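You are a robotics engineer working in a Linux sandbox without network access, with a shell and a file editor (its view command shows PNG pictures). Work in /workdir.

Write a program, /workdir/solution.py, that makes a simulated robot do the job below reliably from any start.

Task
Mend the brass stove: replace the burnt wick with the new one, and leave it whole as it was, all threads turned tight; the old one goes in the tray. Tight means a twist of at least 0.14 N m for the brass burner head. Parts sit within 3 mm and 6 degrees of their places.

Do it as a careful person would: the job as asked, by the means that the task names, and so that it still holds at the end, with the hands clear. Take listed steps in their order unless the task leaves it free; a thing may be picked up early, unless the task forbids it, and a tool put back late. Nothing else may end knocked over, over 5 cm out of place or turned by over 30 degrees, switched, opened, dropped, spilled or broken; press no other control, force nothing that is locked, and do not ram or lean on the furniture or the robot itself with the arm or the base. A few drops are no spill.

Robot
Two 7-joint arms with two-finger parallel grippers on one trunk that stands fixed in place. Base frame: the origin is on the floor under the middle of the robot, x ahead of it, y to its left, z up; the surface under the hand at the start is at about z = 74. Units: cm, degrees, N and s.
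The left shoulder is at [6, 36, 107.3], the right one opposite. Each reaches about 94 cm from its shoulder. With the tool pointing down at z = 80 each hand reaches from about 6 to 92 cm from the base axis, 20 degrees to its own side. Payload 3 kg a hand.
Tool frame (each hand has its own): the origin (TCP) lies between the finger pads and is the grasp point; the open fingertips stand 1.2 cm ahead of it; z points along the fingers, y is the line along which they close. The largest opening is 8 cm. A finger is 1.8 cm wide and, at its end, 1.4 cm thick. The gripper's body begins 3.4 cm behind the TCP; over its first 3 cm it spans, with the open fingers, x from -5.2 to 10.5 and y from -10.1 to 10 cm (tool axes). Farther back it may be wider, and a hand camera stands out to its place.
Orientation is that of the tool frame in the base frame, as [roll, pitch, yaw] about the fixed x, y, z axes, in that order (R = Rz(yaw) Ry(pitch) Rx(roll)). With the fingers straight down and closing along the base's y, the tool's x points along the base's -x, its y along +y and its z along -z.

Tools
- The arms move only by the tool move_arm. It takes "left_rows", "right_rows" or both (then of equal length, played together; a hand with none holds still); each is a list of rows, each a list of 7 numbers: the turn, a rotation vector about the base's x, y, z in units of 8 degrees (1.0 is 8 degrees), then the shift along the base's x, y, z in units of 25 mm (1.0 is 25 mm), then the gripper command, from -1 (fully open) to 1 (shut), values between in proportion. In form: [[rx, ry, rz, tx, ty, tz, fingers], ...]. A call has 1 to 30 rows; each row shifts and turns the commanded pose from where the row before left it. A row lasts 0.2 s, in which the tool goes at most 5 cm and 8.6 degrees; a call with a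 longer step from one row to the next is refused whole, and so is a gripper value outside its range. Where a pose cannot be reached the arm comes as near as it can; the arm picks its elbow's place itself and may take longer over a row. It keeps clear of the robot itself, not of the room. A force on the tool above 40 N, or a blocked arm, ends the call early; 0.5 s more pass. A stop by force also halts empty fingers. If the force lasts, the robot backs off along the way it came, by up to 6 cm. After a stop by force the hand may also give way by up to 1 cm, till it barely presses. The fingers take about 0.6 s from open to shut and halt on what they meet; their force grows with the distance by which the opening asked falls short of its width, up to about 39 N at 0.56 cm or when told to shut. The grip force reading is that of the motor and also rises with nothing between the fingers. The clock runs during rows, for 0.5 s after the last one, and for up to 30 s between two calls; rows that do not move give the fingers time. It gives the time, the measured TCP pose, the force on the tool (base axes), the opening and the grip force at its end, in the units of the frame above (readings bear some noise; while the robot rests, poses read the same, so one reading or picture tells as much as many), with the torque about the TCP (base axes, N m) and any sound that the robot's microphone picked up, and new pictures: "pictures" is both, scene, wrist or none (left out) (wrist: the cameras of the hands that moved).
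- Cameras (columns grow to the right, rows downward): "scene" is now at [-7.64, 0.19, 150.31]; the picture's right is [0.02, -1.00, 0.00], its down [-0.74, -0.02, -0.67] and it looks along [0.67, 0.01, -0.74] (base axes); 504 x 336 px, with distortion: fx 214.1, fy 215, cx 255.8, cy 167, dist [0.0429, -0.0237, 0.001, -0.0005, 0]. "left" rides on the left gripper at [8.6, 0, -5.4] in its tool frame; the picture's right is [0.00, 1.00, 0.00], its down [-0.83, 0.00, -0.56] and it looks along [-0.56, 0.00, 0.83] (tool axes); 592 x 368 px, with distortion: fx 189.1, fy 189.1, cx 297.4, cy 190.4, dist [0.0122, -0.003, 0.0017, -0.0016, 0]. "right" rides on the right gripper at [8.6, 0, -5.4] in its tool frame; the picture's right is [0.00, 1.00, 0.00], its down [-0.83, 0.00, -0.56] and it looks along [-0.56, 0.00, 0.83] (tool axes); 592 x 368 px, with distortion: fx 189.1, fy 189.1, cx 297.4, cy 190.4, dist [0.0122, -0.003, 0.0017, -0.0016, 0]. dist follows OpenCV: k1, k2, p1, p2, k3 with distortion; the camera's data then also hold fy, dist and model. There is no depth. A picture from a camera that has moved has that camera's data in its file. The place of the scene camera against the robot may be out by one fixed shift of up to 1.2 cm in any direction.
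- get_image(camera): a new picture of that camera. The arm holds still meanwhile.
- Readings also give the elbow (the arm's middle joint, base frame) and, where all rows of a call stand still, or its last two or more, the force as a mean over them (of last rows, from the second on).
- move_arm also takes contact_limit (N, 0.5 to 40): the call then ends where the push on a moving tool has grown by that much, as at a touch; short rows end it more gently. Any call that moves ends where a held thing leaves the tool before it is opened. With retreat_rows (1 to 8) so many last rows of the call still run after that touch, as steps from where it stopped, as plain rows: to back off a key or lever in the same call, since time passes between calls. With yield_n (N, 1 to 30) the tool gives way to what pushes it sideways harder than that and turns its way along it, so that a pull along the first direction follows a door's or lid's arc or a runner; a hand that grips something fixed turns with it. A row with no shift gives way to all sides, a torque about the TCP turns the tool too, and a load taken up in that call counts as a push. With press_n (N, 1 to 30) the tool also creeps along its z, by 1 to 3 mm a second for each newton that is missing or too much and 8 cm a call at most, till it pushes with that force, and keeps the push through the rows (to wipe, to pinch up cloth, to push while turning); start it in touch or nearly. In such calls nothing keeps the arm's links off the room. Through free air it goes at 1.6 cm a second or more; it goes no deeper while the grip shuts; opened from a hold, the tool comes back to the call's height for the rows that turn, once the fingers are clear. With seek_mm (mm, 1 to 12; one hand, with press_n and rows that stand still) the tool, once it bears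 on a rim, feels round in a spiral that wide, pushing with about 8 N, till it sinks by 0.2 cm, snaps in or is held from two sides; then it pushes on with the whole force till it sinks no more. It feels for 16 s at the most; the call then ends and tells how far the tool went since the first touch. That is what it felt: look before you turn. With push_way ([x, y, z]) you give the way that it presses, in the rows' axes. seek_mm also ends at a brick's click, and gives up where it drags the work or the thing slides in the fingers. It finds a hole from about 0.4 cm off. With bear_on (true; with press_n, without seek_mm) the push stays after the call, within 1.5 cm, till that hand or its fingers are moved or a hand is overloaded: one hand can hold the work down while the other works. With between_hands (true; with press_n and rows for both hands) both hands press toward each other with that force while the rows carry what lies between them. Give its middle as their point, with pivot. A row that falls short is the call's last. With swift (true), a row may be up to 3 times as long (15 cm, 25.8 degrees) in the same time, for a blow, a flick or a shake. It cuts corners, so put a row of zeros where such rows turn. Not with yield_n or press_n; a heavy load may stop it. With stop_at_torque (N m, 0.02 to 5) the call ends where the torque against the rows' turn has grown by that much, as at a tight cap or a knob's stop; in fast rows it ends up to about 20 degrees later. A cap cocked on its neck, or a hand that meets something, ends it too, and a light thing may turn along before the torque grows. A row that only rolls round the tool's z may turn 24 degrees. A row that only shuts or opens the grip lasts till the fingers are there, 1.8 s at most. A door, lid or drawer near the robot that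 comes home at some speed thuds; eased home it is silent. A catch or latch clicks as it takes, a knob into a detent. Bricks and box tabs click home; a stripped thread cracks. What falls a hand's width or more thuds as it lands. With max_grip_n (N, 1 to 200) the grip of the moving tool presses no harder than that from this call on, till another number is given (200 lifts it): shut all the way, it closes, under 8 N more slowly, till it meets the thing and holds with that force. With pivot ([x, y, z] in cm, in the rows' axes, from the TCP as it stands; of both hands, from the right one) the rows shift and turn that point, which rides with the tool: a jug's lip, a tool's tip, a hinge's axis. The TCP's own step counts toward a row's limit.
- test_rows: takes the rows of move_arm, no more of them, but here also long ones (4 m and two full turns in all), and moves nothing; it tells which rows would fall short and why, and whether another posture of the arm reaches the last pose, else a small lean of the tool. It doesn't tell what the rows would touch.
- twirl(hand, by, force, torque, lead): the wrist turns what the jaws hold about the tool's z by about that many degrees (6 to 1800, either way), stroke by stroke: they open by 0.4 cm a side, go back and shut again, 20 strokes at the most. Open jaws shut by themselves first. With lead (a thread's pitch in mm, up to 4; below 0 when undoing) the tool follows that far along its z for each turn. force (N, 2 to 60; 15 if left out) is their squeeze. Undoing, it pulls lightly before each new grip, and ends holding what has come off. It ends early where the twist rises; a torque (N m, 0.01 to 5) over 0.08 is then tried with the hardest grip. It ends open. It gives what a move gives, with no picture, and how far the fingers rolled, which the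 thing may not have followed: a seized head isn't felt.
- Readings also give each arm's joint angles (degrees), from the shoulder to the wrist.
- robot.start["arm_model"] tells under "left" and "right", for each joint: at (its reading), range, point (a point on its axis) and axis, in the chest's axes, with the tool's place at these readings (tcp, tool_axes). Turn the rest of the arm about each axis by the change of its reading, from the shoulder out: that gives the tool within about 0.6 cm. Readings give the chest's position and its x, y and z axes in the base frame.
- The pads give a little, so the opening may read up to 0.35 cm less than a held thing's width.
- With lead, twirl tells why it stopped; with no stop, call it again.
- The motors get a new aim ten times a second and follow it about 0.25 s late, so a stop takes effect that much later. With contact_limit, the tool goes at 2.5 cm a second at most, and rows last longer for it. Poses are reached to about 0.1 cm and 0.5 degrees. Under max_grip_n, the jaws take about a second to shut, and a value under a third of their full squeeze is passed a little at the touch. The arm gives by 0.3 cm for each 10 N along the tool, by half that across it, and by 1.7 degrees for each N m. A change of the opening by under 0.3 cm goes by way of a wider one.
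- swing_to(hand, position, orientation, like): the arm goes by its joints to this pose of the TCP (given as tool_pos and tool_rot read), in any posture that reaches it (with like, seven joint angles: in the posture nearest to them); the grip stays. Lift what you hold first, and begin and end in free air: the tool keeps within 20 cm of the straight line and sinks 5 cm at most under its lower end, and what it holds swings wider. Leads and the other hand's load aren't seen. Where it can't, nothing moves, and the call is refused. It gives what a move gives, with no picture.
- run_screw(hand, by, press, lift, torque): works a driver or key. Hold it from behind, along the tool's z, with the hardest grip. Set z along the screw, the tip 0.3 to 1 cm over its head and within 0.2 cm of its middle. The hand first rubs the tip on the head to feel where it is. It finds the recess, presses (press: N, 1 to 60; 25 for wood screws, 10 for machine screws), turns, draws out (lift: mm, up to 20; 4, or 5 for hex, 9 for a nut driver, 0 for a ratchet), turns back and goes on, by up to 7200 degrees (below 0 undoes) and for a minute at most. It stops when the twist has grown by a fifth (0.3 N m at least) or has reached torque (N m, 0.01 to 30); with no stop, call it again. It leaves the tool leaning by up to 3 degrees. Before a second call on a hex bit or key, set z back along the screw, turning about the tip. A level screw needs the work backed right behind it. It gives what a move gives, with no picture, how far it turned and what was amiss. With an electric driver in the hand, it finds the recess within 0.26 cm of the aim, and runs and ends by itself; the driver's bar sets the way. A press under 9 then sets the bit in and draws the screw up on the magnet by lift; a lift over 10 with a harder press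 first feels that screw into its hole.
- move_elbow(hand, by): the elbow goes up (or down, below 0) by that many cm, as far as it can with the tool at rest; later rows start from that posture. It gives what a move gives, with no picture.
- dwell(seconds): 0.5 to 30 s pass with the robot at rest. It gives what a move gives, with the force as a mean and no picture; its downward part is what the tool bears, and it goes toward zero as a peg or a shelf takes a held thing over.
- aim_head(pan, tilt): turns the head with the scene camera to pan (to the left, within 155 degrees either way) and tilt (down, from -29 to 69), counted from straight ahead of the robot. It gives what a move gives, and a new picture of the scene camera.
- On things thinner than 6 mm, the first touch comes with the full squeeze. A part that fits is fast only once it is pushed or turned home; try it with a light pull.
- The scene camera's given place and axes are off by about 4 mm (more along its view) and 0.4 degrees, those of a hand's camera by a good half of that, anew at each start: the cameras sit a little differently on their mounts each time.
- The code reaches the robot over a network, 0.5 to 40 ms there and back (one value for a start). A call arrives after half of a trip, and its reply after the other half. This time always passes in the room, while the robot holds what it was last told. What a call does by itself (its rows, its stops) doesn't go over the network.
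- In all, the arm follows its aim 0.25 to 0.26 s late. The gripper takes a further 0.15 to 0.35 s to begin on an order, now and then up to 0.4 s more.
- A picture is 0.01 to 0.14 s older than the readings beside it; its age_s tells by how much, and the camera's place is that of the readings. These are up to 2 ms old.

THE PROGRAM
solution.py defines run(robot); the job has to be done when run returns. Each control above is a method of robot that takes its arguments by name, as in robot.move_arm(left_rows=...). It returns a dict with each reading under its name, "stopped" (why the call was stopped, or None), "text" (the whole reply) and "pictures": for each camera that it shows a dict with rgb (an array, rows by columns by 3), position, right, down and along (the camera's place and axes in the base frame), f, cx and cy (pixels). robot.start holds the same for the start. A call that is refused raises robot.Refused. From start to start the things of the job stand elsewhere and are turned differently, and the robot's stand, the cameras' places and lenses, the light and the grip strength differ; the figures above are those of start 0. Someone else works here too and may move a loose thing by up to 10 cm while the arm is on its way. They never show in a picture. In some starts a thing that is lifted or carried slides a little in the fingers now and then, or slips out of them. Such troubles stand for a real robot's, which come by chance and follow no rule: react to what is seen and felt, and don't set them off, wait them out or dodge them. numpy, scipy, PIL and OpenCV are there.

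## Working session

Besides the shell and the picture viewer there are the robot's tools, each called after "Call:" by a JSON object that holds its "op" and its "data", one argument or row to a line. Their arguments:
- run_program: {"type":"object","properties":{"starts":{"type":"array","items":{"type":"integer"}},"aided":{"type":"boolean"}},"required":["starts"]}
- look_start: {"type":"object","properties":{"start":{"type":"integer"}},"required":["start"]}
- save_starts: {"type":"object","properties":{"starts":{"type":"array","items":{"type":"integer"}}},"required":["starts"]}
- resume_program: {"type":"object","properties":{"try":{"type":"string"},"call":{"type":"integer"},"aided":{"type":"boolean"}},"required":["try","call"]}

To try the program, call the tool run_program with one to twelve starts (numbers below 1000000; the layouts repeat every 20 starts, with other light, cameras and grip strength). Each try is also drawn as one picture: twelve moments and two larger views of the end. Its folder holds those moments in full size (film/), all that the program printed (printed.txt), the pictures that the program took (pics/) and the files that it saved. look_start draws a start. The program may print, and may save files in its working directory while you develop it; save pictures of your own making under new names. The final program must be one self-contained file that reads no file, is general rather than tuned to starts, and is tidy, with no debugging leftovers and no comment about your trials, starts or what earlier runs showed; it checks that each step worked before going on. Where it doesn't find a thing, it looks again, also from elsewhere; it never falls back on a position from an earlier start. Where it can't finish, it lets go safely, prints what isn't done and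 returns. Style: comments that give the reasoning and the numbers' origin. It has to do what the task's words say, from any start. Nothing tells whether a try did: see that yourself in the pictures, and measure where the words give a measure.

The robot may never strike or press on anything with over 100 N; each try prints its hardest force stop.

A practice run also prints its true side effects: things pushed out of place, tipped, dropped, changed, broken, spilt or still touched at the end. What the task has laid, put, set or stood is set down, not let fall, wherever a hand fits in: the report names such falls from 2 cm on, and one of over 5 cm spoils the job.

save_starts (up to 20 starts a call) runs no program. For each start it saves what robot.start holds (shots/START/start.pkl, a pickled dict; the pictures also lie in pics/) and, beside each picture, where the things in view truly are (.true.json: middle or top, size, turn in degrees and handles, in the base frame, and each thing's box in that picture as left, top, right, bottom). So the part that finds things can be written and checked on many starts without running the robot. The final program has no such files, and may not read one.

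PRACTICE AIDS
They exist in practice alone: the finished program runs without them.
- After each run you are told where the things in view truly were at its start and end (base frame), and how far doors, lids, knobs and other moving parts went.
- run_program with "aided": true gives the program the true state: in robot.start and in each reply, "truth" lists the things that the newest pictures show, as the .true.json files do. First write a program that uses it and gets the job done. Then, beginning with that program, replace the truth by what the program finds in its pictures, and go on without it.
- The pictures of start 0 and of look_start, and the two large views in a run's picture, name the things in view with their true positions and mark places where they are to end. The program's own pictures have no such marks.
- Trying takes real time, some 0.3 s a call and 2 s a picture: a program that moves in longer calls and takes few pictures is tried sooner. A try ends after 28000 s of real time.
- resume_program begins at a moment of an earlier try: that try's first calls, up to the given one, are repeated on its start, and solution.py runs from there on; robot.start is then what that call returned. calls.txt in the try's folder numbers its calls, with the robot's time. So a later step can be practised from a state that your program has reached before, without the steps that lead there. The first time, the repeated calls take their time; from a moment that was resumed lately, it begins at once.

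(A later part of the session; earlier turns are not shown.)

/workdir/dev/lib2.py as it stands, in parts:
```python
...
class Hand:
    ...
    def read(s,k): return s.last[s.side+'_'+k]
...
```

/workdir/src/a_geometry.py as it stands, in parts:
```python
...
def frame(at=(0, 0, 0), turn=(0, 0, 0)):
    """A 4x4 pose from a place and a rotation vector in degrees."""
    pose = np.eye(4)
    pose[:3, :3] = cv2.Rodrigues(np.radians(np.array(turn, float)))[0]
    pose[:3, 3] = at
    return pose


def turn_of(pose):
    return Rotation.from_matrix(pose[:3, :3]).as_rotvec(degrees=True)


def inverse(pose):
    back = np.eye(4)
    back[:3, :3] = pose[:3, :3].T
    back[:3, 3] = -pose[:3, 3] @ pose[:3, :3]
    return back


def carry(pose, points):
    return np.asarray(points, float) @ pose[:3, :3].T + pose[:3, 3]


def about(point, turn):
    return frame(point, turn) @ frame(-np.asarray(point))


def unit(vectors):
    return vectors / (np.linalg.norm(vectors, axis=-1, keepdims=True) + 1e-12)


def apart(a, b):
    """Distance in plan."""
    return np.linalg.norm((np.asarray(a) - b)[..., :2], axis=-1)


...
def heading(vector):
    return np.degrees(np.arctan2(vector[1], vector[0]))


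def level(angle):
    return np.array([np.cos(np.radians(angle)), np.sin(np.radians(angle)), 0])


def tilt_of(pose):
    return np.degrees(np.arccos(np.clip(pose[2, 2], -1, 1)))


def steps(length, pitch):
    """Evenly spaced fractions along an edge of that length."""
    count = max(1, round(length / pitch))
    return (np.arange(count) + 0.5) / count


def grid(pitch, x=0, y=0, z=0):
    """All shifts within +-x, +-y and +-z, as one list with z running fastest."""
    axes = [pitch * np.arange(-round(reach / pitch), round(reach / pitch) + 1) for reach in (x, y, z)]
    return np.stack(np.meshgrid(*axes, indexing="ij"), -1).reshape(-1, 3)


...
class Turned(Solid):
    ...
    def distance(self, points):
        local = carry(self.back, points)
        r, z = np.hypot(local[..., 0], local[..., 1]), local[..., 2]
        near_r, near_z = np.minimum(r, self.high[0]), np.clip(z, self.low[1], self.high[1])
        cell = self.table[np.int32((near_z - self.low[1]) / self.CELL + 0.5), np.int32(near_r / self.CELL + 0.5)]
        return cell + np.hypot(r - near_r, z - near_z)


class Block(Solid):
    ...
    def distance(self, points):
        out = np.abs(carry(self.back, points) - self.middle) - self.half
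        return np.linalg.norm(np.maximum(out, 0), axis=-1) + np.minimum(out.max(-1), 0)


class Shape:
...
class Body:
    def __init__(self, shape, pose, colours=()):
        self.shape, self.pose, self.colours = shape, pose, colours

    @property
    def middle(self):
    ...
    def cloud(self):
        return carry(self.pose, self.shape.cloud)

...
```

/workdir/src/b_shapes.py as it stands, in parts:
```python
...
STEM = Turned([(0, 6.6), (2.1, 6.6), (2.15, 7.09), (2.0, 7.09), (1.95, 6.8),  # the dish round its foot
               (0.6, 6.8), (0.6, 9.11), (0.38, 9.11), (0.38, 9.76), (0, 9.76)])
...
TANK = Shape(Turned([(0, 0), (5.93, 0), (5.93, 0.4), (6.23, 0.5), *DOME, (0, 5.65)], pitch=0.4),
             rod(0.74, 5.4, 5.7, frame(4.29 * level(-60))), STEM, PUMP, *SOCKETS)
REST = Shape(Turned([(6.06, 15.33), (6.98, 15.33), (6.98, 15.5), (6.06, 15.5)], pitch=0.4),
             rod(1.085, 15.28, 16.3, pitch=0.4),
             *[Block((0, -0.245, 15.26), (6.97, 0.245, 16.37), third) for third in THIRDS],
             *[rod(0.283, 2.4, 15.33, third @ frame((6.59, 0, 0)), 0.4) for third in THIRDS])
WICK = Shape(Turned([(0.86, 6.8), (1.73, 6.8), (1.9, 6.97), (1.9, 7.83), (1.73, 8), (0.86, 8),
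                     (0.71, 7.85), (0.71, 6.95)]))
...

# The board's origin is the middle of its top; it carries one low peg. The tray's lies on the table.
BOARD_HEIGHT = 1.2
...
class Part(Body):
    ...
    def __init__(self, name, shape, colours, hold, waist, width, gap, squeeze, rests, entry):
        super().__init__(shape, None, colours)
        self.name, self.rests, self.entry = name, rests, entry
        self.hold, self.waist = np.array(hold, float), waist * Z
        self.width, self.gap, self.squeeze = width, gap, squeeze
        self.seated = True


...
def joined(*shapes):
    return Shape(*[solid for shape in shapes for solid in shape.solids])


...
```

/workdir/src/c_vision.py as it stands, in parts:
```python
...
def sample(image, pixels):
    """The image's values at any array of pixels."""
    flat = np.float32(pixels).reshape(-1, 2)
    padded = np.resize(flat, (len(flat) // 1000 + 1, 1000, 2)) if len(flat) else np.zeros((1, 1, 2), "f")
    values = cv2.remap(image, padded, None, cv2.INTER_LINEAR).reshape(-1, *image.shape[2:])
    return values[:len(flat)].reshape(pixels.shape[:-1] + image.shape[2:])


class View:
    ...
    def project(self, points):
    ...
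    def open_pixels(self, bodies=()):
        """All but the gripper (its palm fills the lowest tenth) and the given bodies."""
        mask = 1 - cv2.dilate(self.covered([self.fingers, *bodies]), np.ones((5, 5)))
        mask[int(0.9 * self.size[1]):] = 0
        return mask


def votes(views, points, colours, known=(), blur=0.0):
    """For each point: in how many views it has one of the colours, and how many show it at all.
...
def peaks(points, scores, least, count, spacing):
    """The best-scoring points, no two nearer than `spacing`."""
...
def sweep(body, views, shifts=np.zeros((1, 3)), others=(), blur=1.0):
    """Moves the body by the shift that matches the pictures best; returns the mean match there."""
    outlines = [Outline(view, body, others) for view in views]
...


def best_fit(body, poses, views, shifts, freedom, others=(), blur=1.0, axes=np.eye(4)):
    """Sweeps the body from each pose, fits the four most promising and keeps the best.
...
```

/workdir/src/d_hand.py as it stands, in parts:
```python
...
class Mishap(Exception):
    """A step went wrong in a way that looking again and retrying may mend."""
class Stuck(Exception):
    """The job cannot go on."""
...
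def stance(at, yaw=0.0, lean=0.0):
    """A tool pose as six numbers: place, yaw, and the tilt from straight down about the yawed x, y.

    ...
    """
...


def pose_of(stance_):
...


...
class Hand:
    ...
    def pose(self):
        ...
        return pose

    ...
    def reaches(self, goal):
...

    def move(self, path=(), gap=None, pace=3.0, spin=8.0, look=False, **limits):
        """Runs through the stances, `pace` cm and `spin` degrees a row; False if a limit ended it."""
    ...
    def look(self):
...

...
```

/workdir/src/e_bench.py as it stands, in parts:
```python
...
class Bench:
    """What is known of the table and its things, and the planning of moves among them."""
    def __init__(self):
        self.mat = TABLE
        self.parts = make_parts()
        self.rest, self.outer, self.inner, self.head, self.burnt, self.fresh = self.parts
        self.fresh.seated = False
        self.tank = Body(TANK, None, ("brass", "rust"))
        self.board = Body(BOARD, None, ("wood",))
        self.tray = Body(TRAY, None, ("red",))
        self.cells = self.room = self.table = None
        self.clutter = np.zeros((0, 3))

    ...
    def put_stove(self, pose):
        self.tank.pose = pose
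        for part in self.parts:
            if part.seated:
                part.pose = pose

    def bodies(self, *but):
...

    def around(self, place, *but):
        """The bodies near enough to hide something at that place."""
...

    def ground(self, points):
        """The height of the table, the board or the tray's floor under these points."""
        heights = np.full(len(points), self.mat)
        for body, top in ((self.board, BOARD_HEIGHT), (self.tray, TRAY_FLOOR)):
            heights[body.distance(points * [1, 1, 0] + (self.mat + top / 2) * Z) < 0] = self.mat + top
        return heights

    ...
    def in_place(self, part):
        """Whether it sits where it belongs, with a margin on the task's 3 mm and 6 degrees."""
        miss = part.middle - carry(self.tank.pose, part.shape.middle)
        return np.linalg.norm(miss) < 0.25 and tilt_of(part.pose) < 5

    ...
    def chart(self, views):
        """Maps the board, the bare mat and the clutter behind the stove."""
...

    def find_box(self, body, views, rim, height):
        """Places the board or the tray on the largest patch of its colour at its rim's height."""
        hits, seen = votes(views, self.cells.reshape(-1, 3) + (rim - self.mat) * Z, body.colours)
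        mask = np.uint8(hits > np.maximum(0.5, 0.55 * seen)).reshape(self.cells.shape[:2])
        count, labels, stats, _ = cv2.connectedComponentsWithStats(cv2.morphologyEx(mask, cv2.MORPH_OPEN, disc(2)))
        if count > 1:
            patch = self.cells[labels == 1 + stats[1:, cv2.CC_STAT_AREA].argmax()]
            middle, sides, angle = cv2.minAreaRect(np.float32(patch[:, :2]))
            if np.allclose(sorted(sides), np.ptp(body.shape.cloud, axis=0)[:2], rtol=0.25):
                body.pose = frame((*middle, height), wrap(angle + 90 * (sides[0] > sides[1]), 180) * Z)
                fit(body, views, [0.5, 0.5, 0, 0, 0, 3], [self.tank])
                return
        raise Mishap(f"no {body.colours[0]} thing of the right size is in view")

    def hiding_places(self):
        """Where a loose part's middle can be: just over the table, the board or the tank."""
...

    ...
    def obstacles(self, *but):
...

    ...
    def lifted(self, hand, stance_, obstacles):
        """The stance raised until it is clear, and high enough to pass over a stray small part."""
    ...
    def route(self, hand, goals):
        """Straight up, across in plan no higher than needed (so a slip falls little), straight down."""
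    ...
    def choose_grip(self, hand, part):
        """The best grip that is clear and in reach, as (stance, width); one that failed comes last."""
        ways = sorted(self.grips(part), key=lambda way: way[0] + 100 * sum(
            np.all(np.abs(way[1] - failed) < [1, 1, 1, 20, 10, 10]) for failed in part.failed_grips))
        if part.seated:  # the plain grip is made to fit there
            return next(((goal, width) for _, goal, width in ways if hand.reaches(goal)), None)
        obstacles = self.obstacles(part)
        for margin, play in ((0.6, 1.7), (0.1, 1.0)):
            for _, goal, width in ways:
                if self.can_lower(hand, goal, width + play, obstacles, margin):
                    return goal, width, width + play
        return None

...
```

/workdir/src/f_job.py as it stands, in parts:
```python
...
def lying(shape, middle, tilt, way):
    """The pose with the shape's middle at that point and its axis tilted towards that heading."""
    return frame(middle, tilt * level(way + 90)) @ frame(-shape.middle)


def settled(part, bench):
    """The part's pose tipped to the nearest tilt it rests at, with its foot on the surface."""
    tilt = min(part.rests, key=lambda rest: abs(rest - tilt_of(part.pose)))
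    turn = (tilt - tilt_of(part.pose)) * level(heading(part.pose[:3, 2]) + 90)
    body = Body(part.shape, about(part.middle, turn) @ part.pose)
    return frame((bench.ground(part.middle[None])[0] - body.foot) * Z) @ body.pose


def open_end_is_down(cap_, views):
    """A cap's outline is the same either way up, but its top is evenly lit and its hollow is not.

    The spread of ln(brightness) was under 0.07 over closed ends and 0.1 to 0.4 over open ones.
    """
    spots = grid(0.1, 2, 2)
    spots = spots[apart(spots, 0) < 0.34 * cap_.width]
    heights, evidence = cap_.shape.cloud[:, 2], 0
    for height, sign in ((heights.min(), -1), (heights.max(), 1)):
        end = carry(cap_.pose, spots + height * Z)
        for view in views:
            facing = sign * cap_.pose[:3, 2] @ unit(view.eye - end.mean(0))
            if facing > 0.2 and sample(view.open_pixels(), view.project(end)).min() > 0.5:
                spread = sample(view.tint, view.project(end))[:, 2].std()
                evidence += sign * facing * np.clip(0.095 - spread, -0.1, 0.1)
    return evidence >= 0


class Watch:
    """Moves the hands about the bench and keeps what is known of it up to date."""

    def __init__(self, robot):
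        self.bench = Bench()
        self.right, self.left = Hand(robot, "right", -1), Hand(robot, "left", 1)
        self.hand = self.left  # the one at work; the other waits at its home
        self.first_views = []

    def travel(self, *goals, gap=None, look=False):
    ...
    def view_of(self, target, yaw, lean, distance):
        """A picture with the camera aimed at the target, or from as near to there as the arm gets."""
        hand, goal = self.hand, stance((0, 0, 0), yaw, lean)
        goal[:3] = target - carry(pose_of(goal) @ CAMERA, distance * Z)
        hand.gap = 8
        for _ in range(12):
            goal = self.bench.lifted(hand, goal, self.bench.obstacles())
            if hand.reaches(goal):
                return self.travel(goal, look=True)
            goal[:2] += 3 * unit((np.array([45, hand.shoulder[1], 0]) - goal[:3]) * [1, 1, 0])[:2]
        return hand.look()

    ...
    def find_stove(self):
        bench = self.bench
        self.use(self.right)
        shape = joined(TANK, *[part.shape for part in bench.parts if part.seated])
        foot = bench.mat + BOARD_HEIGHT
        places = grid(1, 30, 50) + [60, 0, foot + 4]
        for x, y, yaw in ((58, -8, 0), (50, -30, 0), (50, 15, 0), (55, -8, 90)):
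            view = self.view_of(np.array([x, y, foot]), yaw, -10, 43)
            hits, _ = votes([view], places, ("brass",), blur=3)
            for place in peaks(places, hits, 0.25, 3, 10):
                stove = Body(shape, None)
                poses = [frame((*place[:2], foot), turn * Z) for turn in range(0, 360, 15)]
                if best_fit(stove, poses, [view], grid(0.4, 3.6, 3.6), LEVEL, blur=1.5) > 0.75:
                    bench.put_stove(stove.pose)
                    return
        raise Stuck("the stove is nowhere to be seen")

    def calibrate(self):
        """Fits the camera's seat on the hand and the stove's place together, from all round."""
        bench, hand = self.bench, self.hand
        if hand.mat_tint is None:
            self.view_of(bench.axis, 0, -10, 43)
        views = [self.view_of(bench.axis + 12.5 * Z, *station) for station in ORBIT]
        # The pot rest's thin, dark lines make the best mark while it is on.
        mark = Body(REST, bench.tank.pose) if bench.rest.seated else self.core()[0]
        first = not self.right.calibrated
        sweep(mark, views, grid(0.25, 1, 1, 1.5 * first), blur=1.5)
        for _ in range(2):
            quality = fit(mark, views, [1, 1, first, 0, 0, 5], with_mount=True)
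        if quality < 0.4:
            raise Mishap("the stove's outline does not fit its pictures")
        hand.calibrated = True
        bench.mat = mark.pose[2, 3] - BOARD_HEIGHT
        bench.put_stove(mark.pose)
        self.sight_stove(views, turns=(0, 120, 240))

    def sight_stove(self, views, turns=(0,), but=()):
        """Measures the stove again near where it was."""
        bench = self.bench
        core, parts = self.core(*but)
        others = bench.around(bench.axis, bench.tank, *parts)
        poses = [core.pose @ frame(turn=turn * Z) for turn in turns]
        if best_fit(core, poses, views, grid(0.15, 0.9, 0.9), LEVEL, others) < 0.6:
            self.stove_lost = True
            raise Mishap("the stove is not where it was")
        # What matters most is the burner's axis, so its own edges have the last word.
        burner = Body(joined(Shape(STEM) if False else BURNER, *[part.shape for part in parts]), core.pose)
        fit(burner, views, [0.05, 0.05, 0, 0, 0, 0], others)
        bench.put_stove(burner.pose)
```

View /workdir/runs/009_start10/film.png

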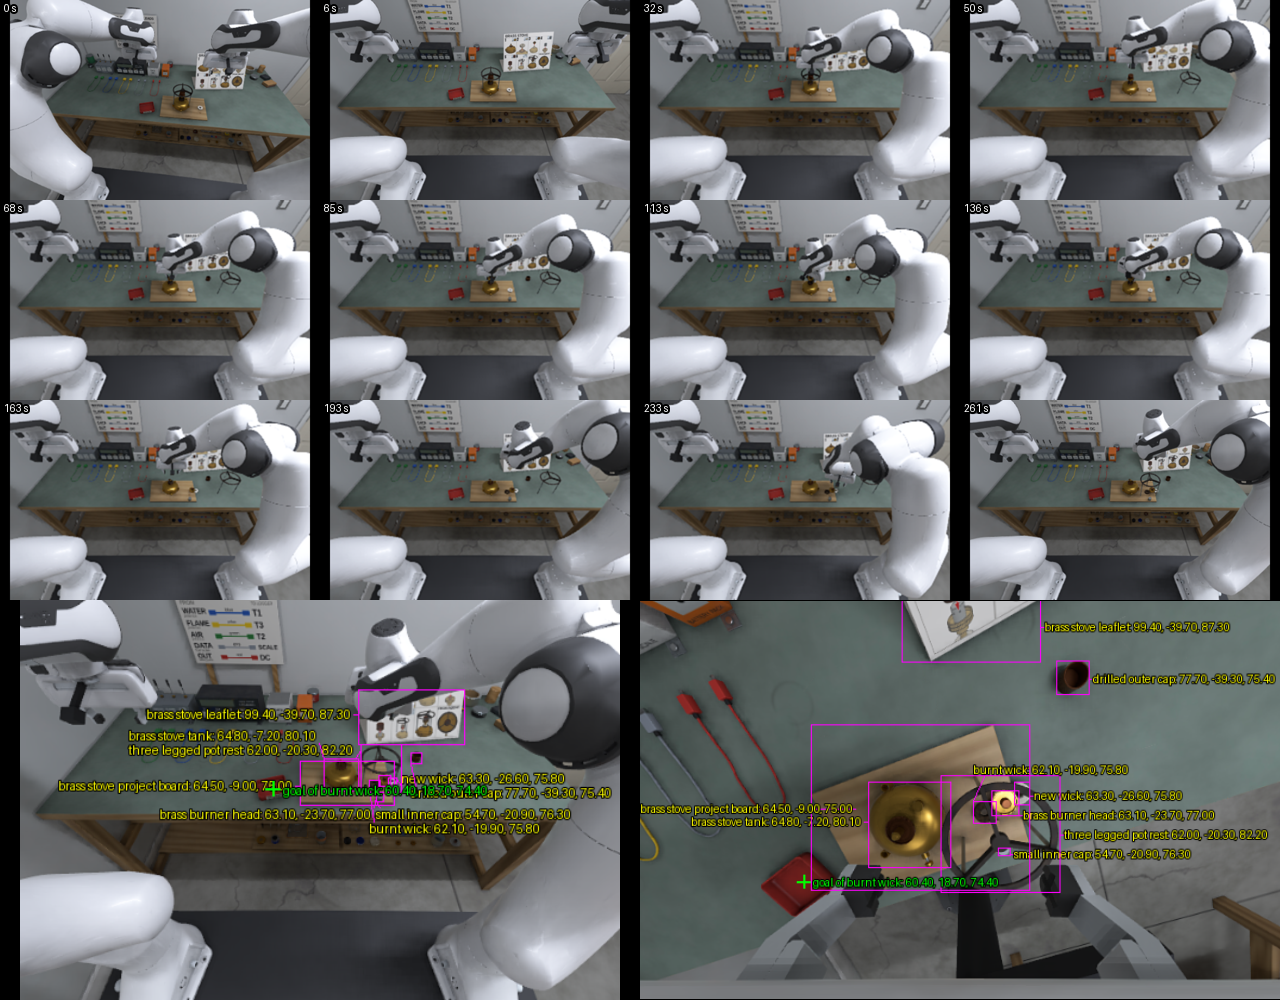

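```bash
cd /workdir && for r in 008_start1 008_start2 008_start3 008_start4 008_start5 008_start6 008_start7 008_start8 007_start0; do echo $r $(grep -c tight runs/$r/printed.txt); done; grep -v 'in hand' runs/007_start0/printed.txt | cut -c1-190 | sed -n 1,200p
```

```text
008_start1 0
008_start2 0
008_start3 0
008_start4 0
008_start5 0
008_start6 0
008_start7 0
008_start8 0
007_start0 10
at rest   t21 [ 62.78 -12.07  91.07] [179.8, -0.3, 180.0] F [-0.4  1.   0.4] T [-0.01  0.02  0.04] op 1.85 0.1  
grip      t22 [ 62.77 -12.06  91.07] [179.8, 0.2, 180.0] F [-0.1  1.3  0. ] T [-0.02  0.   -0.02] op 0.46 38.8  
lifted    t25 [ 62.8  -12.16 104.79] [179.9, -0.2, 180.0] F [ 0.   0.  -2.2] T [-0.03 -0.01  0.02] op 0.46 39.2  
put rest  t34 [ 62.68 -60.01  87.49] [-180.0, 0.0, -179.9] F [ 0.4 -0.4 -1.8] T [-0.01 -0.05  0.03] op 0.46 39.3 stopped in row 10 (right hand): the force on the tool changed by as much as w
      dz -0.11
at outer  t43 [ 60.42 -12.06  88.45] [-180.0, 0.0, -179.9] F [-0.8 -0.2  0.4] T [ 0.03  0.01 -0.02] op 5.19 0.0  
grip      t44 [ 60.43 -12.05  88.46] [-180.0, 0.0, -179.9] F [ 0.  -0.2 -0.3] T [-0.02 -0.02 -0.01] op 3.71 19.0  
lifted    t47 [ 60.57 -11.96  96.94] [180.0, -0.1, 180.0] F [-0.6 -0.3 -1. ] T [ 0.01  0.01 -0.01] op 3.63 17.3  
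put outer t54 [ 68.51 -42.05  77.31] [-180.0, 0.0, -179.9] F [-0.2 -0.2  0.6] T [0.   0.01 0.03] op 3.63 17.1 stopped in row 6 (right hand): the force on the tool changed by as much as was a
      dz 1.21
at inner  t63 [ 60.43 -11.99  88.32] [-179.9, -0.2, -179.9] F [ 0.  -0.4 -0.4] T [-0.01  0.02  0.01] op 3.58 0.1  
grip      t64 [ 60.43 -11.99  88.31] [-179.9, -0.2, -179.9] F [-0.8  0.1  0. ] T [0.   0.03 0.01] op 2.21 18.7  
lifted    t67 [ 60.49 -12.04  96.92] [-180.0, -0.1, -179.9] F [0.  0.3 0.4] T [ 0.01 -0.03 -0.01] op 2.21 19.0  
put inner t75 [ 61.38 -42.99  75.9 ] [-180.0, 0.0, -179.9] F [-0.3 -0.5 -0.2] T [-0.01 -0.01  0.01] op 2.21 18.5 stopped in row 10 (right hand): the force on the tool changed by as much as w
      dz -0.10
head      t86 [ 60.52 -12.04  86.56] [180.0, 0.1, 150.1] F [0.7 0.  0.2] T [ 0.04  0.01 -0.02] op 4.33 39.0  
broke     t90 [ 60.58 -11.99  86.55] [179.9, 0.3, -170.0] F [-4.7 -1.  20.3] T [-0.08  0.01  0.02] op 4.33 38.8  
undo      t92 [ 60.52 -11.98  86.6 ] [-180.0, 0.1, -30.0] F [-1.3  1.6  9.2] T [-0.06  0.15 -0.07] op 4.33 39.1  
undo      t103 [ 60.54 -12.07  86.18] [180.0, 0.0, -30.2] F [-2.9 -2.3  9.4] T [-0.04  0.05 -0.04] op 4.32 38.4  
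undo      t115 [ 60.6  -12.06  86.1 ] [180.0, 0.0, -30.2] F [0.4 0.  7. ] T [-0.02  0.15 -0.02] op 4.32 39.1  
undo      t126 [ 60.52 -12.04  86.26] [-179.9, 0.1, -30.4] F [-2.  -0.5  8.2] T [ 0.02  0.08 -0.03] op 4.32 39.4  
undo      t137 [ 60.53 -12.05  86.13] [179.8, 0.0, -30.2] F [-2.4 -2.5  8.6] T [0.01 0.07 0.05] op 4.29 38.7  
undo      t148 [ 60.56 -12.03  86.27] [179.9, -0.1, -30.5] F [-1.4 -0.4  8.7] T [0.02 0.08 0.04] op 4.31 38.7  
undo      t159 [ 60.56 -12.02  86.11] [179.9, -0.1, -30.6] F [-2.1 -1.  10.4] T [-0.01  0.17  0.02] op 4.27 39.1  
undo      t171 [ 60.56 -12.    86.1 ] [-179.8, -0.2, -30.6] F [0.6 0.4 9.8] T [ 0.01  0.14 -0.01] op 4.27 39.3  
undo      t182 [ 60.57 -12.    86.09] [-179.9, -0.1, -30.8] F [ 0.3 -0.7  7.9] T [-0.01  0.14 -0.01] op 4.3 39.3  
pull      t183 [ 60.55 -12.02  86.09] [-179.9, -0.1, -30.8] F [-0.2 -0.1 -0.2] T [0.   0.03 0.03] op 4.3 39.3 stopped in row 2 (right hand): the force on the tool changed by as much as was a
put burne t197 [ 54.44 -42.98  75.31] [179.9, 0.1, 179.3] F [-1.1  1.2  0.4] T [0.01 0.   0.01] op 4.3 38.9 stopped in row 10 (right hand): the force on the tool changed by as much as was as
      dz 0.03
at burnt  t215 [ 60.57 -12.08  83.83] [179.9, -0.1, 180.0] F [-0.2  0.7 -0.3] T [0.02 0.01 0.  ] op 5.21 0.2  
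grip      t217 [ 60.57 -12.08  83.82] [179.9, -0.1, 180.0] F [0.4 0.3 0.2] T [0.   0.04 0.  ] op 3.7 14.6  
lifted    t220 [ 60.57 -12.18  92.06] [179.8, -0.2, 180.0] F [ 0.8 -0.8 -0.6] T [-0.03  0.   -0.03] op 3.7 14.6  
put burnt t227 [59.09 16.15 76.23] [179.9, -0.1, 180.0] F [ 0.5  0.2 -0.1] T [0.03 0.03 0.02] op 3.7 15.2 stopped in row 10 (left hand): the force on the tool changed by as much as was asked
      dz 0.03
at new wi t246 [ 48.81 -31.36  76.49] [-180.0, 0.0, -90.6] F [ 0.  -0.3 -0.2] T [0.03 0.01 0.  ] op 5.97 0.0  
grip      t248 [ 48.82 -31.36  76.5 ] [-180.0, 0.0, -90.6] F [ 0.7 -0.1 -0.5] T [ 0.    0.02 -0.02] op 3.78 15.0  
lifted    t250 [ 48.75 -31.33  85.03] [-180.0, 0.0, -90.6] F [ 0.4 -0.5  0.4] T [ 0.02  0.05 -0.02] op 3.78 14.3  
put new w t256 [ 48.46 -38.21  76.49] [-180.0, 0.0, -90.6] F [-0.1  0.3  0.1] T [0.02 0.02 0.02] op 3.78 14.5 stopped in row 10 (right hand): the force on the tool changed by as much as was 
      dz -0.11
at new wi t263 [ 48.72 -37.75  75.88] [180.0, 0.0, -90.6] F [-0.2 -0.7 -0.8] T [0.04 0.   0.02] op 6.01 0.0  
grip      t266 [ 48.72 -37.75  75.89] [180.0, 0.0, -90.6] F [0.  0.3 0.3] T [-0.01  0.    0.02] op 3.68 14.3  
lifted    t269 [ 48.54 -37.73  93.01] [179.9, 0.0, -90.6] F [ 0.3 -0.2  0.1] T [0.   0.03 0.01] op 3.68 14.0  
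put new w t276 [ 60.53 -11.96  86.03] [179.8, 0.1, 179.1] F [-0.1 -0.1 -0.5] T [0.   0.01 0.02] op 3.68 13.9 stopped in row 7 (right hand): the force on the tool changed by as much as was as
      dz 2.23
at burner t284 [ 54.53 -42.99  76.09] [179.8, 0.1, 179.1] F [0.  0.5 0.4] T [ 0.02 -0.03  0.01] op 5.61 0.0  
grip      t286 [ 54.53 -42.99  76.08] [179.8, 0.1, 179.1] F [-0.1 -1.6 -0.2] T [-0.04  0.04 -0.07] op 4.29 39.4  
lifted    t289 [ 54.41 -43.11  94.91] [179.7, 0.1, 179.1] F [ 0.4  0.2 -2.5] T [ 0.01  0.02 -0.02] op 4.29 39.1  
put burne t297 [ 60.32 -12.05  86.89] [179.8, 0.2, -30.7] F [-0.7  0.1 -5.5] T [-0.02  0.05  0.01] op 4.29 39.0 stopped in row 7 (right hand): the force on the tool changed by as much as was
      dz 0.19
do up     t301 [ 60.52 -12.08  86.81] [180.0, 0.3, 149.0] F [-1.1 -4.  10.2] T [-0.12 -0.05  0.04] op 4.29 38.8  
do up     t313 [ 60.54 -11.89  85.86] [179.9, 0.4, 149.4] F [-4.3  0.6 10.2] T [-0.05  0.08 -0.04] op 4.27 38.9  
do up     t324 [ 60.63 -11.99  85.97] [179.4, 0.2, 149.3] F [-2.8 -3.  11.3] T [ 0.25  0.02 -0.02] op 4.25 39.0  
do up     t336 [ 60.67 -12.01  85.94] [180.0, 0.2, 149.5] F [-2.7 -2.  11.2] T [-0.08  0.16 -0.04] op 4.29 38.6  
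do up     t348 [ 60.7  -12.06  85.9 ] [180.0, 0.3, 149.5] F [-2.1 -4.6 13.1] T [-0.07  0.16  0.04] op 4.27 39.7  
!!STOP    t360 [ 60.67 -11.99  85.81] [-179.9, 0.4, 150.9] F [ 0.7 -0.1  0.1] T [-0.04 -0.03 -0.08] op 4.27 38.9 stopped in row 15 (right hand): the torque grew by the amount asked; the comm
do up     t360 [ 60.67 -11.99  85.81] [-179.9, 0.4, 150.9] F [ 0.7 -0.1  0.1] T [-0.04 -0.03 -0.08] op 4.27 38.9 stopped in row 15 (right hand): the torque grew by the amount asked; the comm
tight     t361 [ 60.69 -11.98  85.81] [-179.9, 0.5, 149.3] F [-6.6 -4.  19.1] T [-0.09  0.17  0.09] op 4.27 38.8  
tight     t362 [ 60.72 -11.95  85.8 ] [-179.9, 0.6, 147.3] F [-7.4 -4.5 20.4] T [-0.12  0.18  0.14] op 4.27 39.2  
tight     t363 [ 60.78 -11.91  85.84] [-179.9, 0.7, 145.4] F [-6.5 -2.7 19.7] T [-0.13  0.18  0.13] op 4.27 38.9  
tight     t364 [ 60.78 -11.91  85.84] [-179.9, 0.6, 143.7] F [-4.1 -1.7 19.8] T [-0.08  0.01  0.14] op 4.27 39.4  
tight     t364 [ 60.8  -11.9   85.84] [-179.9, 0.7, 141.4] F [-4.4 -2.1 18.8] T [-0.17  0.03  0.22] op 4.27 39.0  
tight     t365 [ 60.8  -11.9   85.84] [-179.8, 0.7, 139.5] F [-4.8 -1.6 19. ] T [-0.1   0.03  0.22] op 4.27 39.2  
tight     t366 [ 60.81 -11.89  85.83] [179.9, 0.6, 137.6] F [-3.3 -2.  18.9] T [-0.07  0.13  0.23] op 4.27 39.4  
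tight     t367 [ 60.82 -11.88  85.83] [179.9, 0.5, 135.6] F [-4.9 -1.4 19.5] T [-0.12  0.01  0.21] op 4.27 38.3  
tight     t368 [ 60.83 -11.87  85.82] [-180.0, 0.5, 133.6] F [-3.9 -2.  19.8] T [-0.14  0.01  0.19] op 4.27 38.5  
tight     t369 [ 60.83 -11.85  85.79] [179.9, 0.5, 131.4] F [-3.5 -1.  20.5] T [-0.14  0.05  0.35] op 4.27 38.6  
at inner  t380 [ 61.44 -43.11  75.23] [180.0, -0.2, -179.8] F [0.4 0.3 0.6] T [0.02 0.01 0.  ] op 3.57 0.1 stopped in row 1 (right hand): the force on the tool changed by as much as was aske
grip      t381 [ 61.45 -43.12  75.23] [-180.0, 0.0, -179.9] F [-0.9  0.1  3.6] T [ 0.02 -0.03  0.03] op 2.21 19.1  
lifted    t385 [ 61.37 -43.04  96.97] [-180.0, -0.1, -179.9] F [-0.4 -0.7  0.2] T [ 0.   -0.01  0.01] op 2.21 19.8  
put inner t392 [ 60.81 -11.8   88.13] [-180.0, -0.1, -179.9] F [0.  0.2 0.6] T [-0.02 -0.01  0.01] op 2.21 18.8 stopped in row 10 (right hand): the force on the tool changed by as much as wa
      dz -0.27
at outer  t402 [ 68.58 -42.05  76.1 ] [-180.0, -0.1, -179.9] F [ 0.4 -1.1 -0.6] T [ 0.   -0.03 -0.02] op 5.23 0.0  
grip      t403 [ 68.58 -42.05  76.1 ] [-180.0, -0.1, -179.9] F [ 0.4  0.  -0.9] T [ 0.04  0.01 -0.01] op 3.71 18.9  
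lifted    t407 [ 68.59 -42.09  97.  ] [180.0, -0.2, -179.8] F [ 0.5  0.2 -0.9] T [-0.03  0.03 -0.01] op 3.71 18.3  
put outer t414 [ 60.91 -11.78  88.52] [180.0, -0.1, -179.9] F [0.  0.1 0.9] T [ 0.02 -0.02 -0.01] op 3.71 18.5 stopped in row 12 (right hand): the force on the tool changed by as much as was
      dz 0.02
at rest   t424 [ 62.57 -60.21  87.61] [179.9, 0.1, -179.8] F [ 0.3 -0.1  0.4] T [ 0.03 -0.01  0.03] op 1.8 0.0  
grip      t425 [ 62.57 -60.21  87.61] [180.0, 0.1, -179.9] F [0.4 0.1 0.4] T [-0.03  0.   -0.06] op 0.48 39.1  
lifted    t428 [ 62.64 -60.25 105.07] [179.9, -0.3, -179.8] F [ 0.3 -0.5 -2.4] T [ 0.03 -0.01 -0.04] op 0.48 39.2  
put rest  t437 [ 63.03 -11.89  91.2 ] [-180.0, 0.0, 178.0] F [ 0.9 -0.2 -1.6] T [ 0.05 -0.05  0.02] op 0.48 39.0 stopped in row 14 (right hand): the force on the tool changed by as much as w
      dz 0.00
```

```bash
cd /workdir && df -h . | tail -1 && du -sh runs && python - <<'EOF'
import re
def sub(path, old, new, count=1):
    s=open(path).read(); assert old in s, (path, old); open(path,'w').write(s.replace(old,new,count))
sub('src/a_geometry.py', """        self.shape, self.pose, self.colours = shape, pose, colours
""", """        self.shape, self.pose, self.colours = shape, pose, colours
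        self.lost = pose is None  # it has to be looked for; the pose is then only where it was last
""")
sub('src/b_shapes.py', "# The board's origin", "THREAD = 0.4  # how much higher the head stands before its thread takes\n\nTABLE = 74.0  # as described; measured anew from the stove's height\n# The board's origin")
sub('src/b_shapes.py', "WICK = Shape(", "BURNER = Shape(STEM)\nWICK = Shape(")
sub('src/b_shapes.py', """        self.seated = True
""", """        self.seated, self.failed_grips = True, []

    def lose(self):
        self.lost, self.seated = True, False
""")
sub('src/e_bench.py', """        self.fresh.seated = False
""", """        self.fresh.lose()
        self.tight = True
""")
sub('src/e_bench.py', """        self.tank.pose = pose
        for part in self.parts:
            if part.seated:
                part.pose = pose
""", """        for body in (self.tank, *[part for part in self.parts if part.seated]):
            body.pose, body.lost = pose, False
""")
sub('src/e_bench.py', """    def ground(self, points):""", """    def lookalikes(self, part):
        return [body for body in self.bodies(part) if set(body.colours) & set(part.colours)]

    def ground(self, points):""")
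sub('src/e_bench.py', """        return np.linalg.norm(miss) < 0.25""", """        if part is self.head and not self.tight:
            miss[2] -= np.clip(miss[2], 0, THREAD)
        return np.linalg.norm(miss) < 0.25""")
sub('src/e_bench.py', """[self.tank])
                return""", """[self.tank])
                body.lost = False
                return""")
sub('src/e_bench.py', "as (stance, width); one that", "as (stance, width, gap); one that")
sub('src/e_bench.py', "next(((goal, width) for", "next(((goal, width, part.gap) for")
EOF
cat > src/f_watch.py <<'EOF'


# ---------------------------------------------------------------- finding things

# Camera stations as (yaw, lean, distance). Circling the stove shows how the camera sits on the hand.
ORBIT = ((0, 0, 19), (80, 0, 19), (160, 0, 19), (160, -30, 24), (80, -30, 19), (0, -30, 19), (0, 25, 24))
# Views from above as (x, y from the stove, yaw): the usual round, and a wider one to look again.
ROUNDS = (((0, 14, 0), (0, -8, 90), (0, -8, 170), (0, -36, 0)),
          ((5, -52, 40), (5, -30, 150), (8, -5, -40), (0, 28, 120), (5, 28, 0)))
FOUND = 0.95  # scores of best_fit: real parts reach 1 to 2, a shape on a bare surface under 0.6
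LEVEL = [0.5, 0.5, 0, 0, 0, 5]  # the freedom of a thing that stands on a level surface
FREE = [1, 1, 1, 20, 20, 20]
STILL = np.zeros((1, 3))


def lying(shape, middle, tilt, way):
    """The pose with the shape's middle at that point and its axis tilted towards that heading."""
    return frame(middle, tilt * level(way + 90)) @ frame(-shape.middle)


def settled(part, bench):
    """The part's pose tipped to the nearest tilt it rests at, with its foot on the surface."""
    tilt = min(part.rests, key=lambda rest: abs(rest - tilt_of(part.pose)))
    turn = (tilt - tilt_of(part.pose)) * level(heading(part.pose[:3, 2]) + 90)
    body = Body(part.shape, about(part.middle, turn) @ part.pose)
    return frame((bench.ground(part.middle[None])[0] - body.foot) * Z) @ body.pose


def open_end_is_down(cap_, views):
    """A cap's outline is the same either way up, but its top is evenly lit and its hollow is not.

    The spread of ln(brightness) is under 0.07 over closed ends and 0.1 to 0.4 over open ones.
    """
    spots = grid(0.1, 2, 2)
    spots = spots[apart(spots, 0) < 0.34 * cap_.width]
    heights, evidence = cap_.shape.cloud[:, 2], 0
    for height, sign in ((heights.min(), -1), (heights.max(), 1)):
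        end = carry(cap_.pose, spots + height * Z)
        for view in views:
            facing = sign * cap_.pose[:3, 2] @ unit(view.eye - end.mean(0))
            if facing > 0.2 and sample(view.open_pixels(), view.project(end)).min() > 0.5:
                spread = sample(view.tint, view.project(end))[:, 2].std()
                evidence += sign * facing * np.clip(0.095 - spread, -0.1, 0.1)
    return evidence >= 0


def turned_over(part):
    return part.pose @ about(part.shape.middle, 180 * X)


class Watch:
    """Moves the hands about the bench and keeps what is known of it up to date."""

    def __init__(self, robot):
        self.bench = Bench()
        self.right, self.left = Hand(robot, "right", -1), Hand(robot, "left", 1)
        self.hand = self.left  # the one at work; the other waits at its home
        self.first_views = []

    def travel(self, *goals, gap=None, look=False):
        hand = self.hand
        hand.gap = hand.gap if gap is None else gap
        hand.move(self.bench.route(hand, goals), look=look)
        return hand.view() if look else None

    def use(self, hand):
        if hand is not self.hand:
            self.travel(self.hand.home)
            self.hand = hand
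            if not hand.calibrated and not self.bench.tank.lost:
                self.measure_stove()

    def view_of(self, target, yaw, lean, distance):
        """A picture with the camera aimed at the target, or from as near to there as the arm gets."""
        hand, goal = self.hand, stance((0, 0, 0), yaw, lean)
        goal[:3] = target - carry(pose_of(goal) @ CAMERA, distance * Z)
        hand.gap = 8
        for _ in range(12):
            goal = self.bench.lifted(hand, goal, self.bench.obstacles())
            if hand.reaches(goal):
                return self.travel(goal, look=True)
            goal[:2] += 3 * unit((np.array([45, hand.shoulder[1], 0]) - goal[:3]) * [1, 1, 0])[:2]
        return hand.look()

    def overview(self, stations):
        self.use(self.right)
        return [self.view_of(self.bench.axis + [x, y, 0], yaw, -20, 34) for x, y, yaw in stations]

    def survey(self):
        """Maps the table. A second call adds views from elsewhere."""
        self.first_views += self.overview(ROUNDS[bool(self.first_views)])
        self.bench.chart(self.first_views)
        self.bench.find_tray(self.first_views)

    def find_tray(self):
        self.bench.find_tray([view for stations in ROUNDS for view in self.overview(stations)])

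    # ------------------------------------------------------------ the stove

    def core(self):
        """The tank joined with the parts that sit on it without play, and those parts."""
        bench = self.bench
        parts = [part for part in (bench.burnt, bench.fresh, *[bench.head] * bench.tight) if part.seated]
        return Body(joined(TANK, *[part.shape for part in parts]), bench.tank.pose), parts

    def find_stove(self):
        bench = self.bench
        self.use(self.right)
        shape = joined(TANK, *[part.shape for part in bench.parts if part.seated])
        foot = bench.mat + BOARD_HEIGHT
        places = grid(1, 30, 50) + [60, 0, foot + 4]
        for x, y, yaw in ((58, -8, 0), (50, -30, 0), (50, 15, 0), (55, -8, 90)):
            view = self.view_of(np.array([x, y, foot]), yaw, -10, 43)
            hits, _ = votes([view], places, ("brass",), blur=3)
            for place in peaks(places, hits, 0.25, 3, 10):
                stove = Body(shape, None)
                poses = [frame((*place[:2], foot), turn * Z) for turn in range(0, 360, 15)]
                if best_fit(stove, poses, [view], grid(0.4, 3.6, 3.6), LEVEL, blur=1.5) > 0.75:
                    bench.put_stove(stove.pose)
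                    return self.measure_stove()
        raise Stuck("the stove is nowhere to be seen")

    def measure_stove(self):
        bench, hand = self.bench, self.hand
        if hand.mat_tint is None:
            self.view_of(bench.axis, 0, -10, 43)
        bench.tank.lost = True
        views = [self.view_of(bench.axis + 12.5 * Z, *station) for station in ORBIT]
        if not hand.calibrated:
            self.calibrate(views)
        self.sight_stove(views, turns=(0, 120, 240))

    def calibrate(self, views):
        """Fits the camera's seat on the hand and the stove's place together."""
        bench = self.bench
        # The pot rest's thin, dark lines make the best mark while it is on.
        mark = Body(REST, bench.tank.pose) if bench.rest.seated else self.core()[0]
        first = not self.right.calibrated  # the table's height is measured once
        sweep(mark, views, grid(0.25, 1, 1, 1.5 * first), blur=1.5)
        for _ in range(2):
            quality = fit(mark, views, [1, 1, first, 0, 0, 5], with_mount=True)
        if quality < 0.4:
            raise Mishap("the stove's outline does not fit its pictures")
        self.hand.calibrated = True
        bench.mat = mark.pose[2, 3] - BOARD_HEIGHT
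        bench.put_stove(mark.pose)

    def sight_stove(self, views, turns=(0,)):
        """Measures the stove again near where it was."""
        bench = self.bench
        core, parts = self.core()
        others = bench.around(bench.axis, bench.tank, *parts)
        poses = [core.pose @ frame(turn=turn * Z) for turn in turns]
        if best_fit(core, poses, views, grid(0.15, 0.9, 0.9), LEVEL, others) < 0.6:
            bench.tank.lost = True
            raise Mishap("the stove is not where it was")
        # What matters most is the burner's axis, so its own edges have the last word.
        burner = Body(joined(BURNER, *[part.shape for part in parts]), core.pose)
        fit(burner, views, [0.05, 0.05, 0, 0, 0, 0], others)
        bench.put_stove(burner.pose)

    # ------------------------------------------------------------ loose parts

    def sight(self, part, views, freedom=LEVEL):
        """Measures a part again near where it was."""
        shifts = grid(0.15, 1.2, 1.2, 0.6 * bool(freedom[2]))
        if best_fit(part, [part.pose], views, shifts, freedom, self.bench.around(part.middle, part)) < FOUND:
            part.lose()
            raise Mishap(f"the {part.name} is not where it was")

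    def sight_load(self, view):
        """Measures how the held part lies now; it can only slide and swing in the plane of the pads."""
        hand, part = self.hand, self.hand.load
        tool, others = hand.pose, self.bench.around(part.middle, part)
        pinched = part is self.bench.rest  # a spoke sets it less squarely than a broad side does
        slid = Body(part.shape, None, part.colours)
        swings = [about(tool[:3, 3], angle * tool[:3, 1]) @ part.pose for angle in range(-45, 46, 9)]
        slid_score = best_fit(slid, swings, [view], grid(0.15, 1.5, 0, 1.5) @ tool[:3, :3].T,
                              [0.5, 0.03, 0.5, 1 * pinched, 10, 1 * pinched], others, axes=tool)
        # One picture hardly tells depth from height, so what the grip gave stands unless it fits worse.
        score = best_fit(part, [part.pose], [view], STILL,
                         [0.2, 0.03, 0.02, 1 * pinched, 0.3 + pinched, 1 * pinched], others, axes=tool)
        swing = np.linalg.norm(turn_of(slid.pose @ inverse(part.pose)))
        if slid_score > score + 0.05 and (np.linalg.norm(slid.middle - part.middle) > 0.2 or swing > 4):
            part.pose = slid.pose
        hand.grasp = inverse(tool) @ part.pose

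    def search(self, part):
        for place in self.likely_places(part):
            near_left = apart(place, self.right.shoulder) > max(80, apart(place, self.left.shoulder))
            self.use(self.left if near_left else self.right)
            views = [self.view_of(place, yaw, -15, 12 + 2 * part.shape.radius) for yaw in (-30, 50, 130)]
            if (self.recognise_rest if part is self.bench.rest else self.recognise)(part, views, place):
                part.lost, part.seated = False, self.bench.in_place(part)
                return
        raise Mishap(f"the {part.name} is nowhere to be seen")

    def likely_places(self, part):
        """Where it was last, what has its colour from above and then from elsewhere, and the burner."""
        bench = self.bench
        on_burner = carry(bench.tank.pose, part.shape.middle)
        if part.pose is None:
            yield from self.coloured_places(part, self.first_views)
        elif apart(part.middle, on_burner) < 3:
            yield on_burner
        else:
            yield part.middle * [1, 1, 0] + (bench.ground(part.middle[None])[0] + 0.6 * part.shape.radius) * Z
        for stations in ROUNDS:
            yield from self.coloured_places(part, self.overview(stations))
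        yield on_burner

    def coloured_places(self, part, views):
        bench = self.bench
        places = bench.hiding_places()

        def share(views_, known=()):
            hits, seen = votes(views_, places, part.colours, known, blur=min(1.5, 0.55 * part.shape.radius))
            return hits / (seen + 0.5)

        scores = share(views, bench.lookalikes(part))
        if part is not bench.fresh:  # what lay on the table from the beginning is something else
            scores -= share(self.first_views) * (apart(places, bench.axis) > 7.5)
        return peaks(places, scores, 0.1, 3, 3)  # a part scores 0.3 to 0.6

    def recognise(self, part, views, place):
        """Fits a small part within 3 cm of that place, however it lies; False if it is not there."""
        bench = self.bench
        others = bench.around(place, part)
        points = place + grid(0.25, 3, 3, 2)
        hits, seen = votes(views, points, part.colours, bench.lookalikes(part), 0.6 * part.shape.radius)
        middle = points[np.argmax(hits / (seen + 0.5))]
        poses = [lying(part.shape, middle, tilt, way) for tilt in np.arange(0, 181 if part is bench.head else 91, 22.5)
                 for way in 360 * steps(360 * np.sin(np.radians(tilt)), 25)]
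        trial = Body(part.shape, None, part.colours)
        score = best_fit(trial, poses + [bench.tank.pose] * int(apart(place, bench.axis) < 3), views,
                         grid(0.25, 0.75, 0.75, 1.25), FREE, others, blur=1.5)
        if score < FOUND or min([other.distance(trial.cloud).min() for other in others], default=0) < -0.6:
            return False
        part.pose = trial.pose
        if part in (bench.outer, bench.inner) and not open_end_is_down(part, views):
            part.pose = turned_over(part)
        if part.shape is WICK and tilt_of(part.pose) > 90:
            part.pose = turned_over(part)
        if best_fit(trial, [settled(part, bench)], views, STILL, LEVEL, others) > score - 0.1:
            part.pose = trial.pose
        return True

    def recognise_rest(self, rest, views, place):
        """Fits the pot rest on its feet within 12 cm of that place, or on the stove."""
        bench = self.bench
        stand = (*place[:2], bench.mat - REST.cloud[:, 2].min())
        poses = [frame(stand, turn * Z) for turn in range(0, 120, 10)] + [bench.tank.pose]
        trial = Body(REST, None, rest.colours)
        if best_fit(trial, poses, views, grid(0.5, 12, 12), FREE, bench.around(place, rest), blur=2.5) < FOUND:
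            return False
        rest.pose = trial.pose
        return True
EOF
git -C /workdir status >/dev/null 2>&1; mv src/f_job.py dev/src_old/f_job_partial.py
python - <<'EOF'
def sub(path, old, new, count=1):
    s=open(path).read(); assert old in s, (path, old); open(path,'w').write(s.replace(old,new,count))
sub('/workdir/src/e_bench.py', """    def find_box(self, body""", """    def find_tray(self, views):
        self.find_box(self.tray, views, self.mat + 2.2, self.mat)

    def find_box(self, body""")
EOF
```

```text
/dev/vda        252G  2.0G   80G   3% /
546M	runs
```

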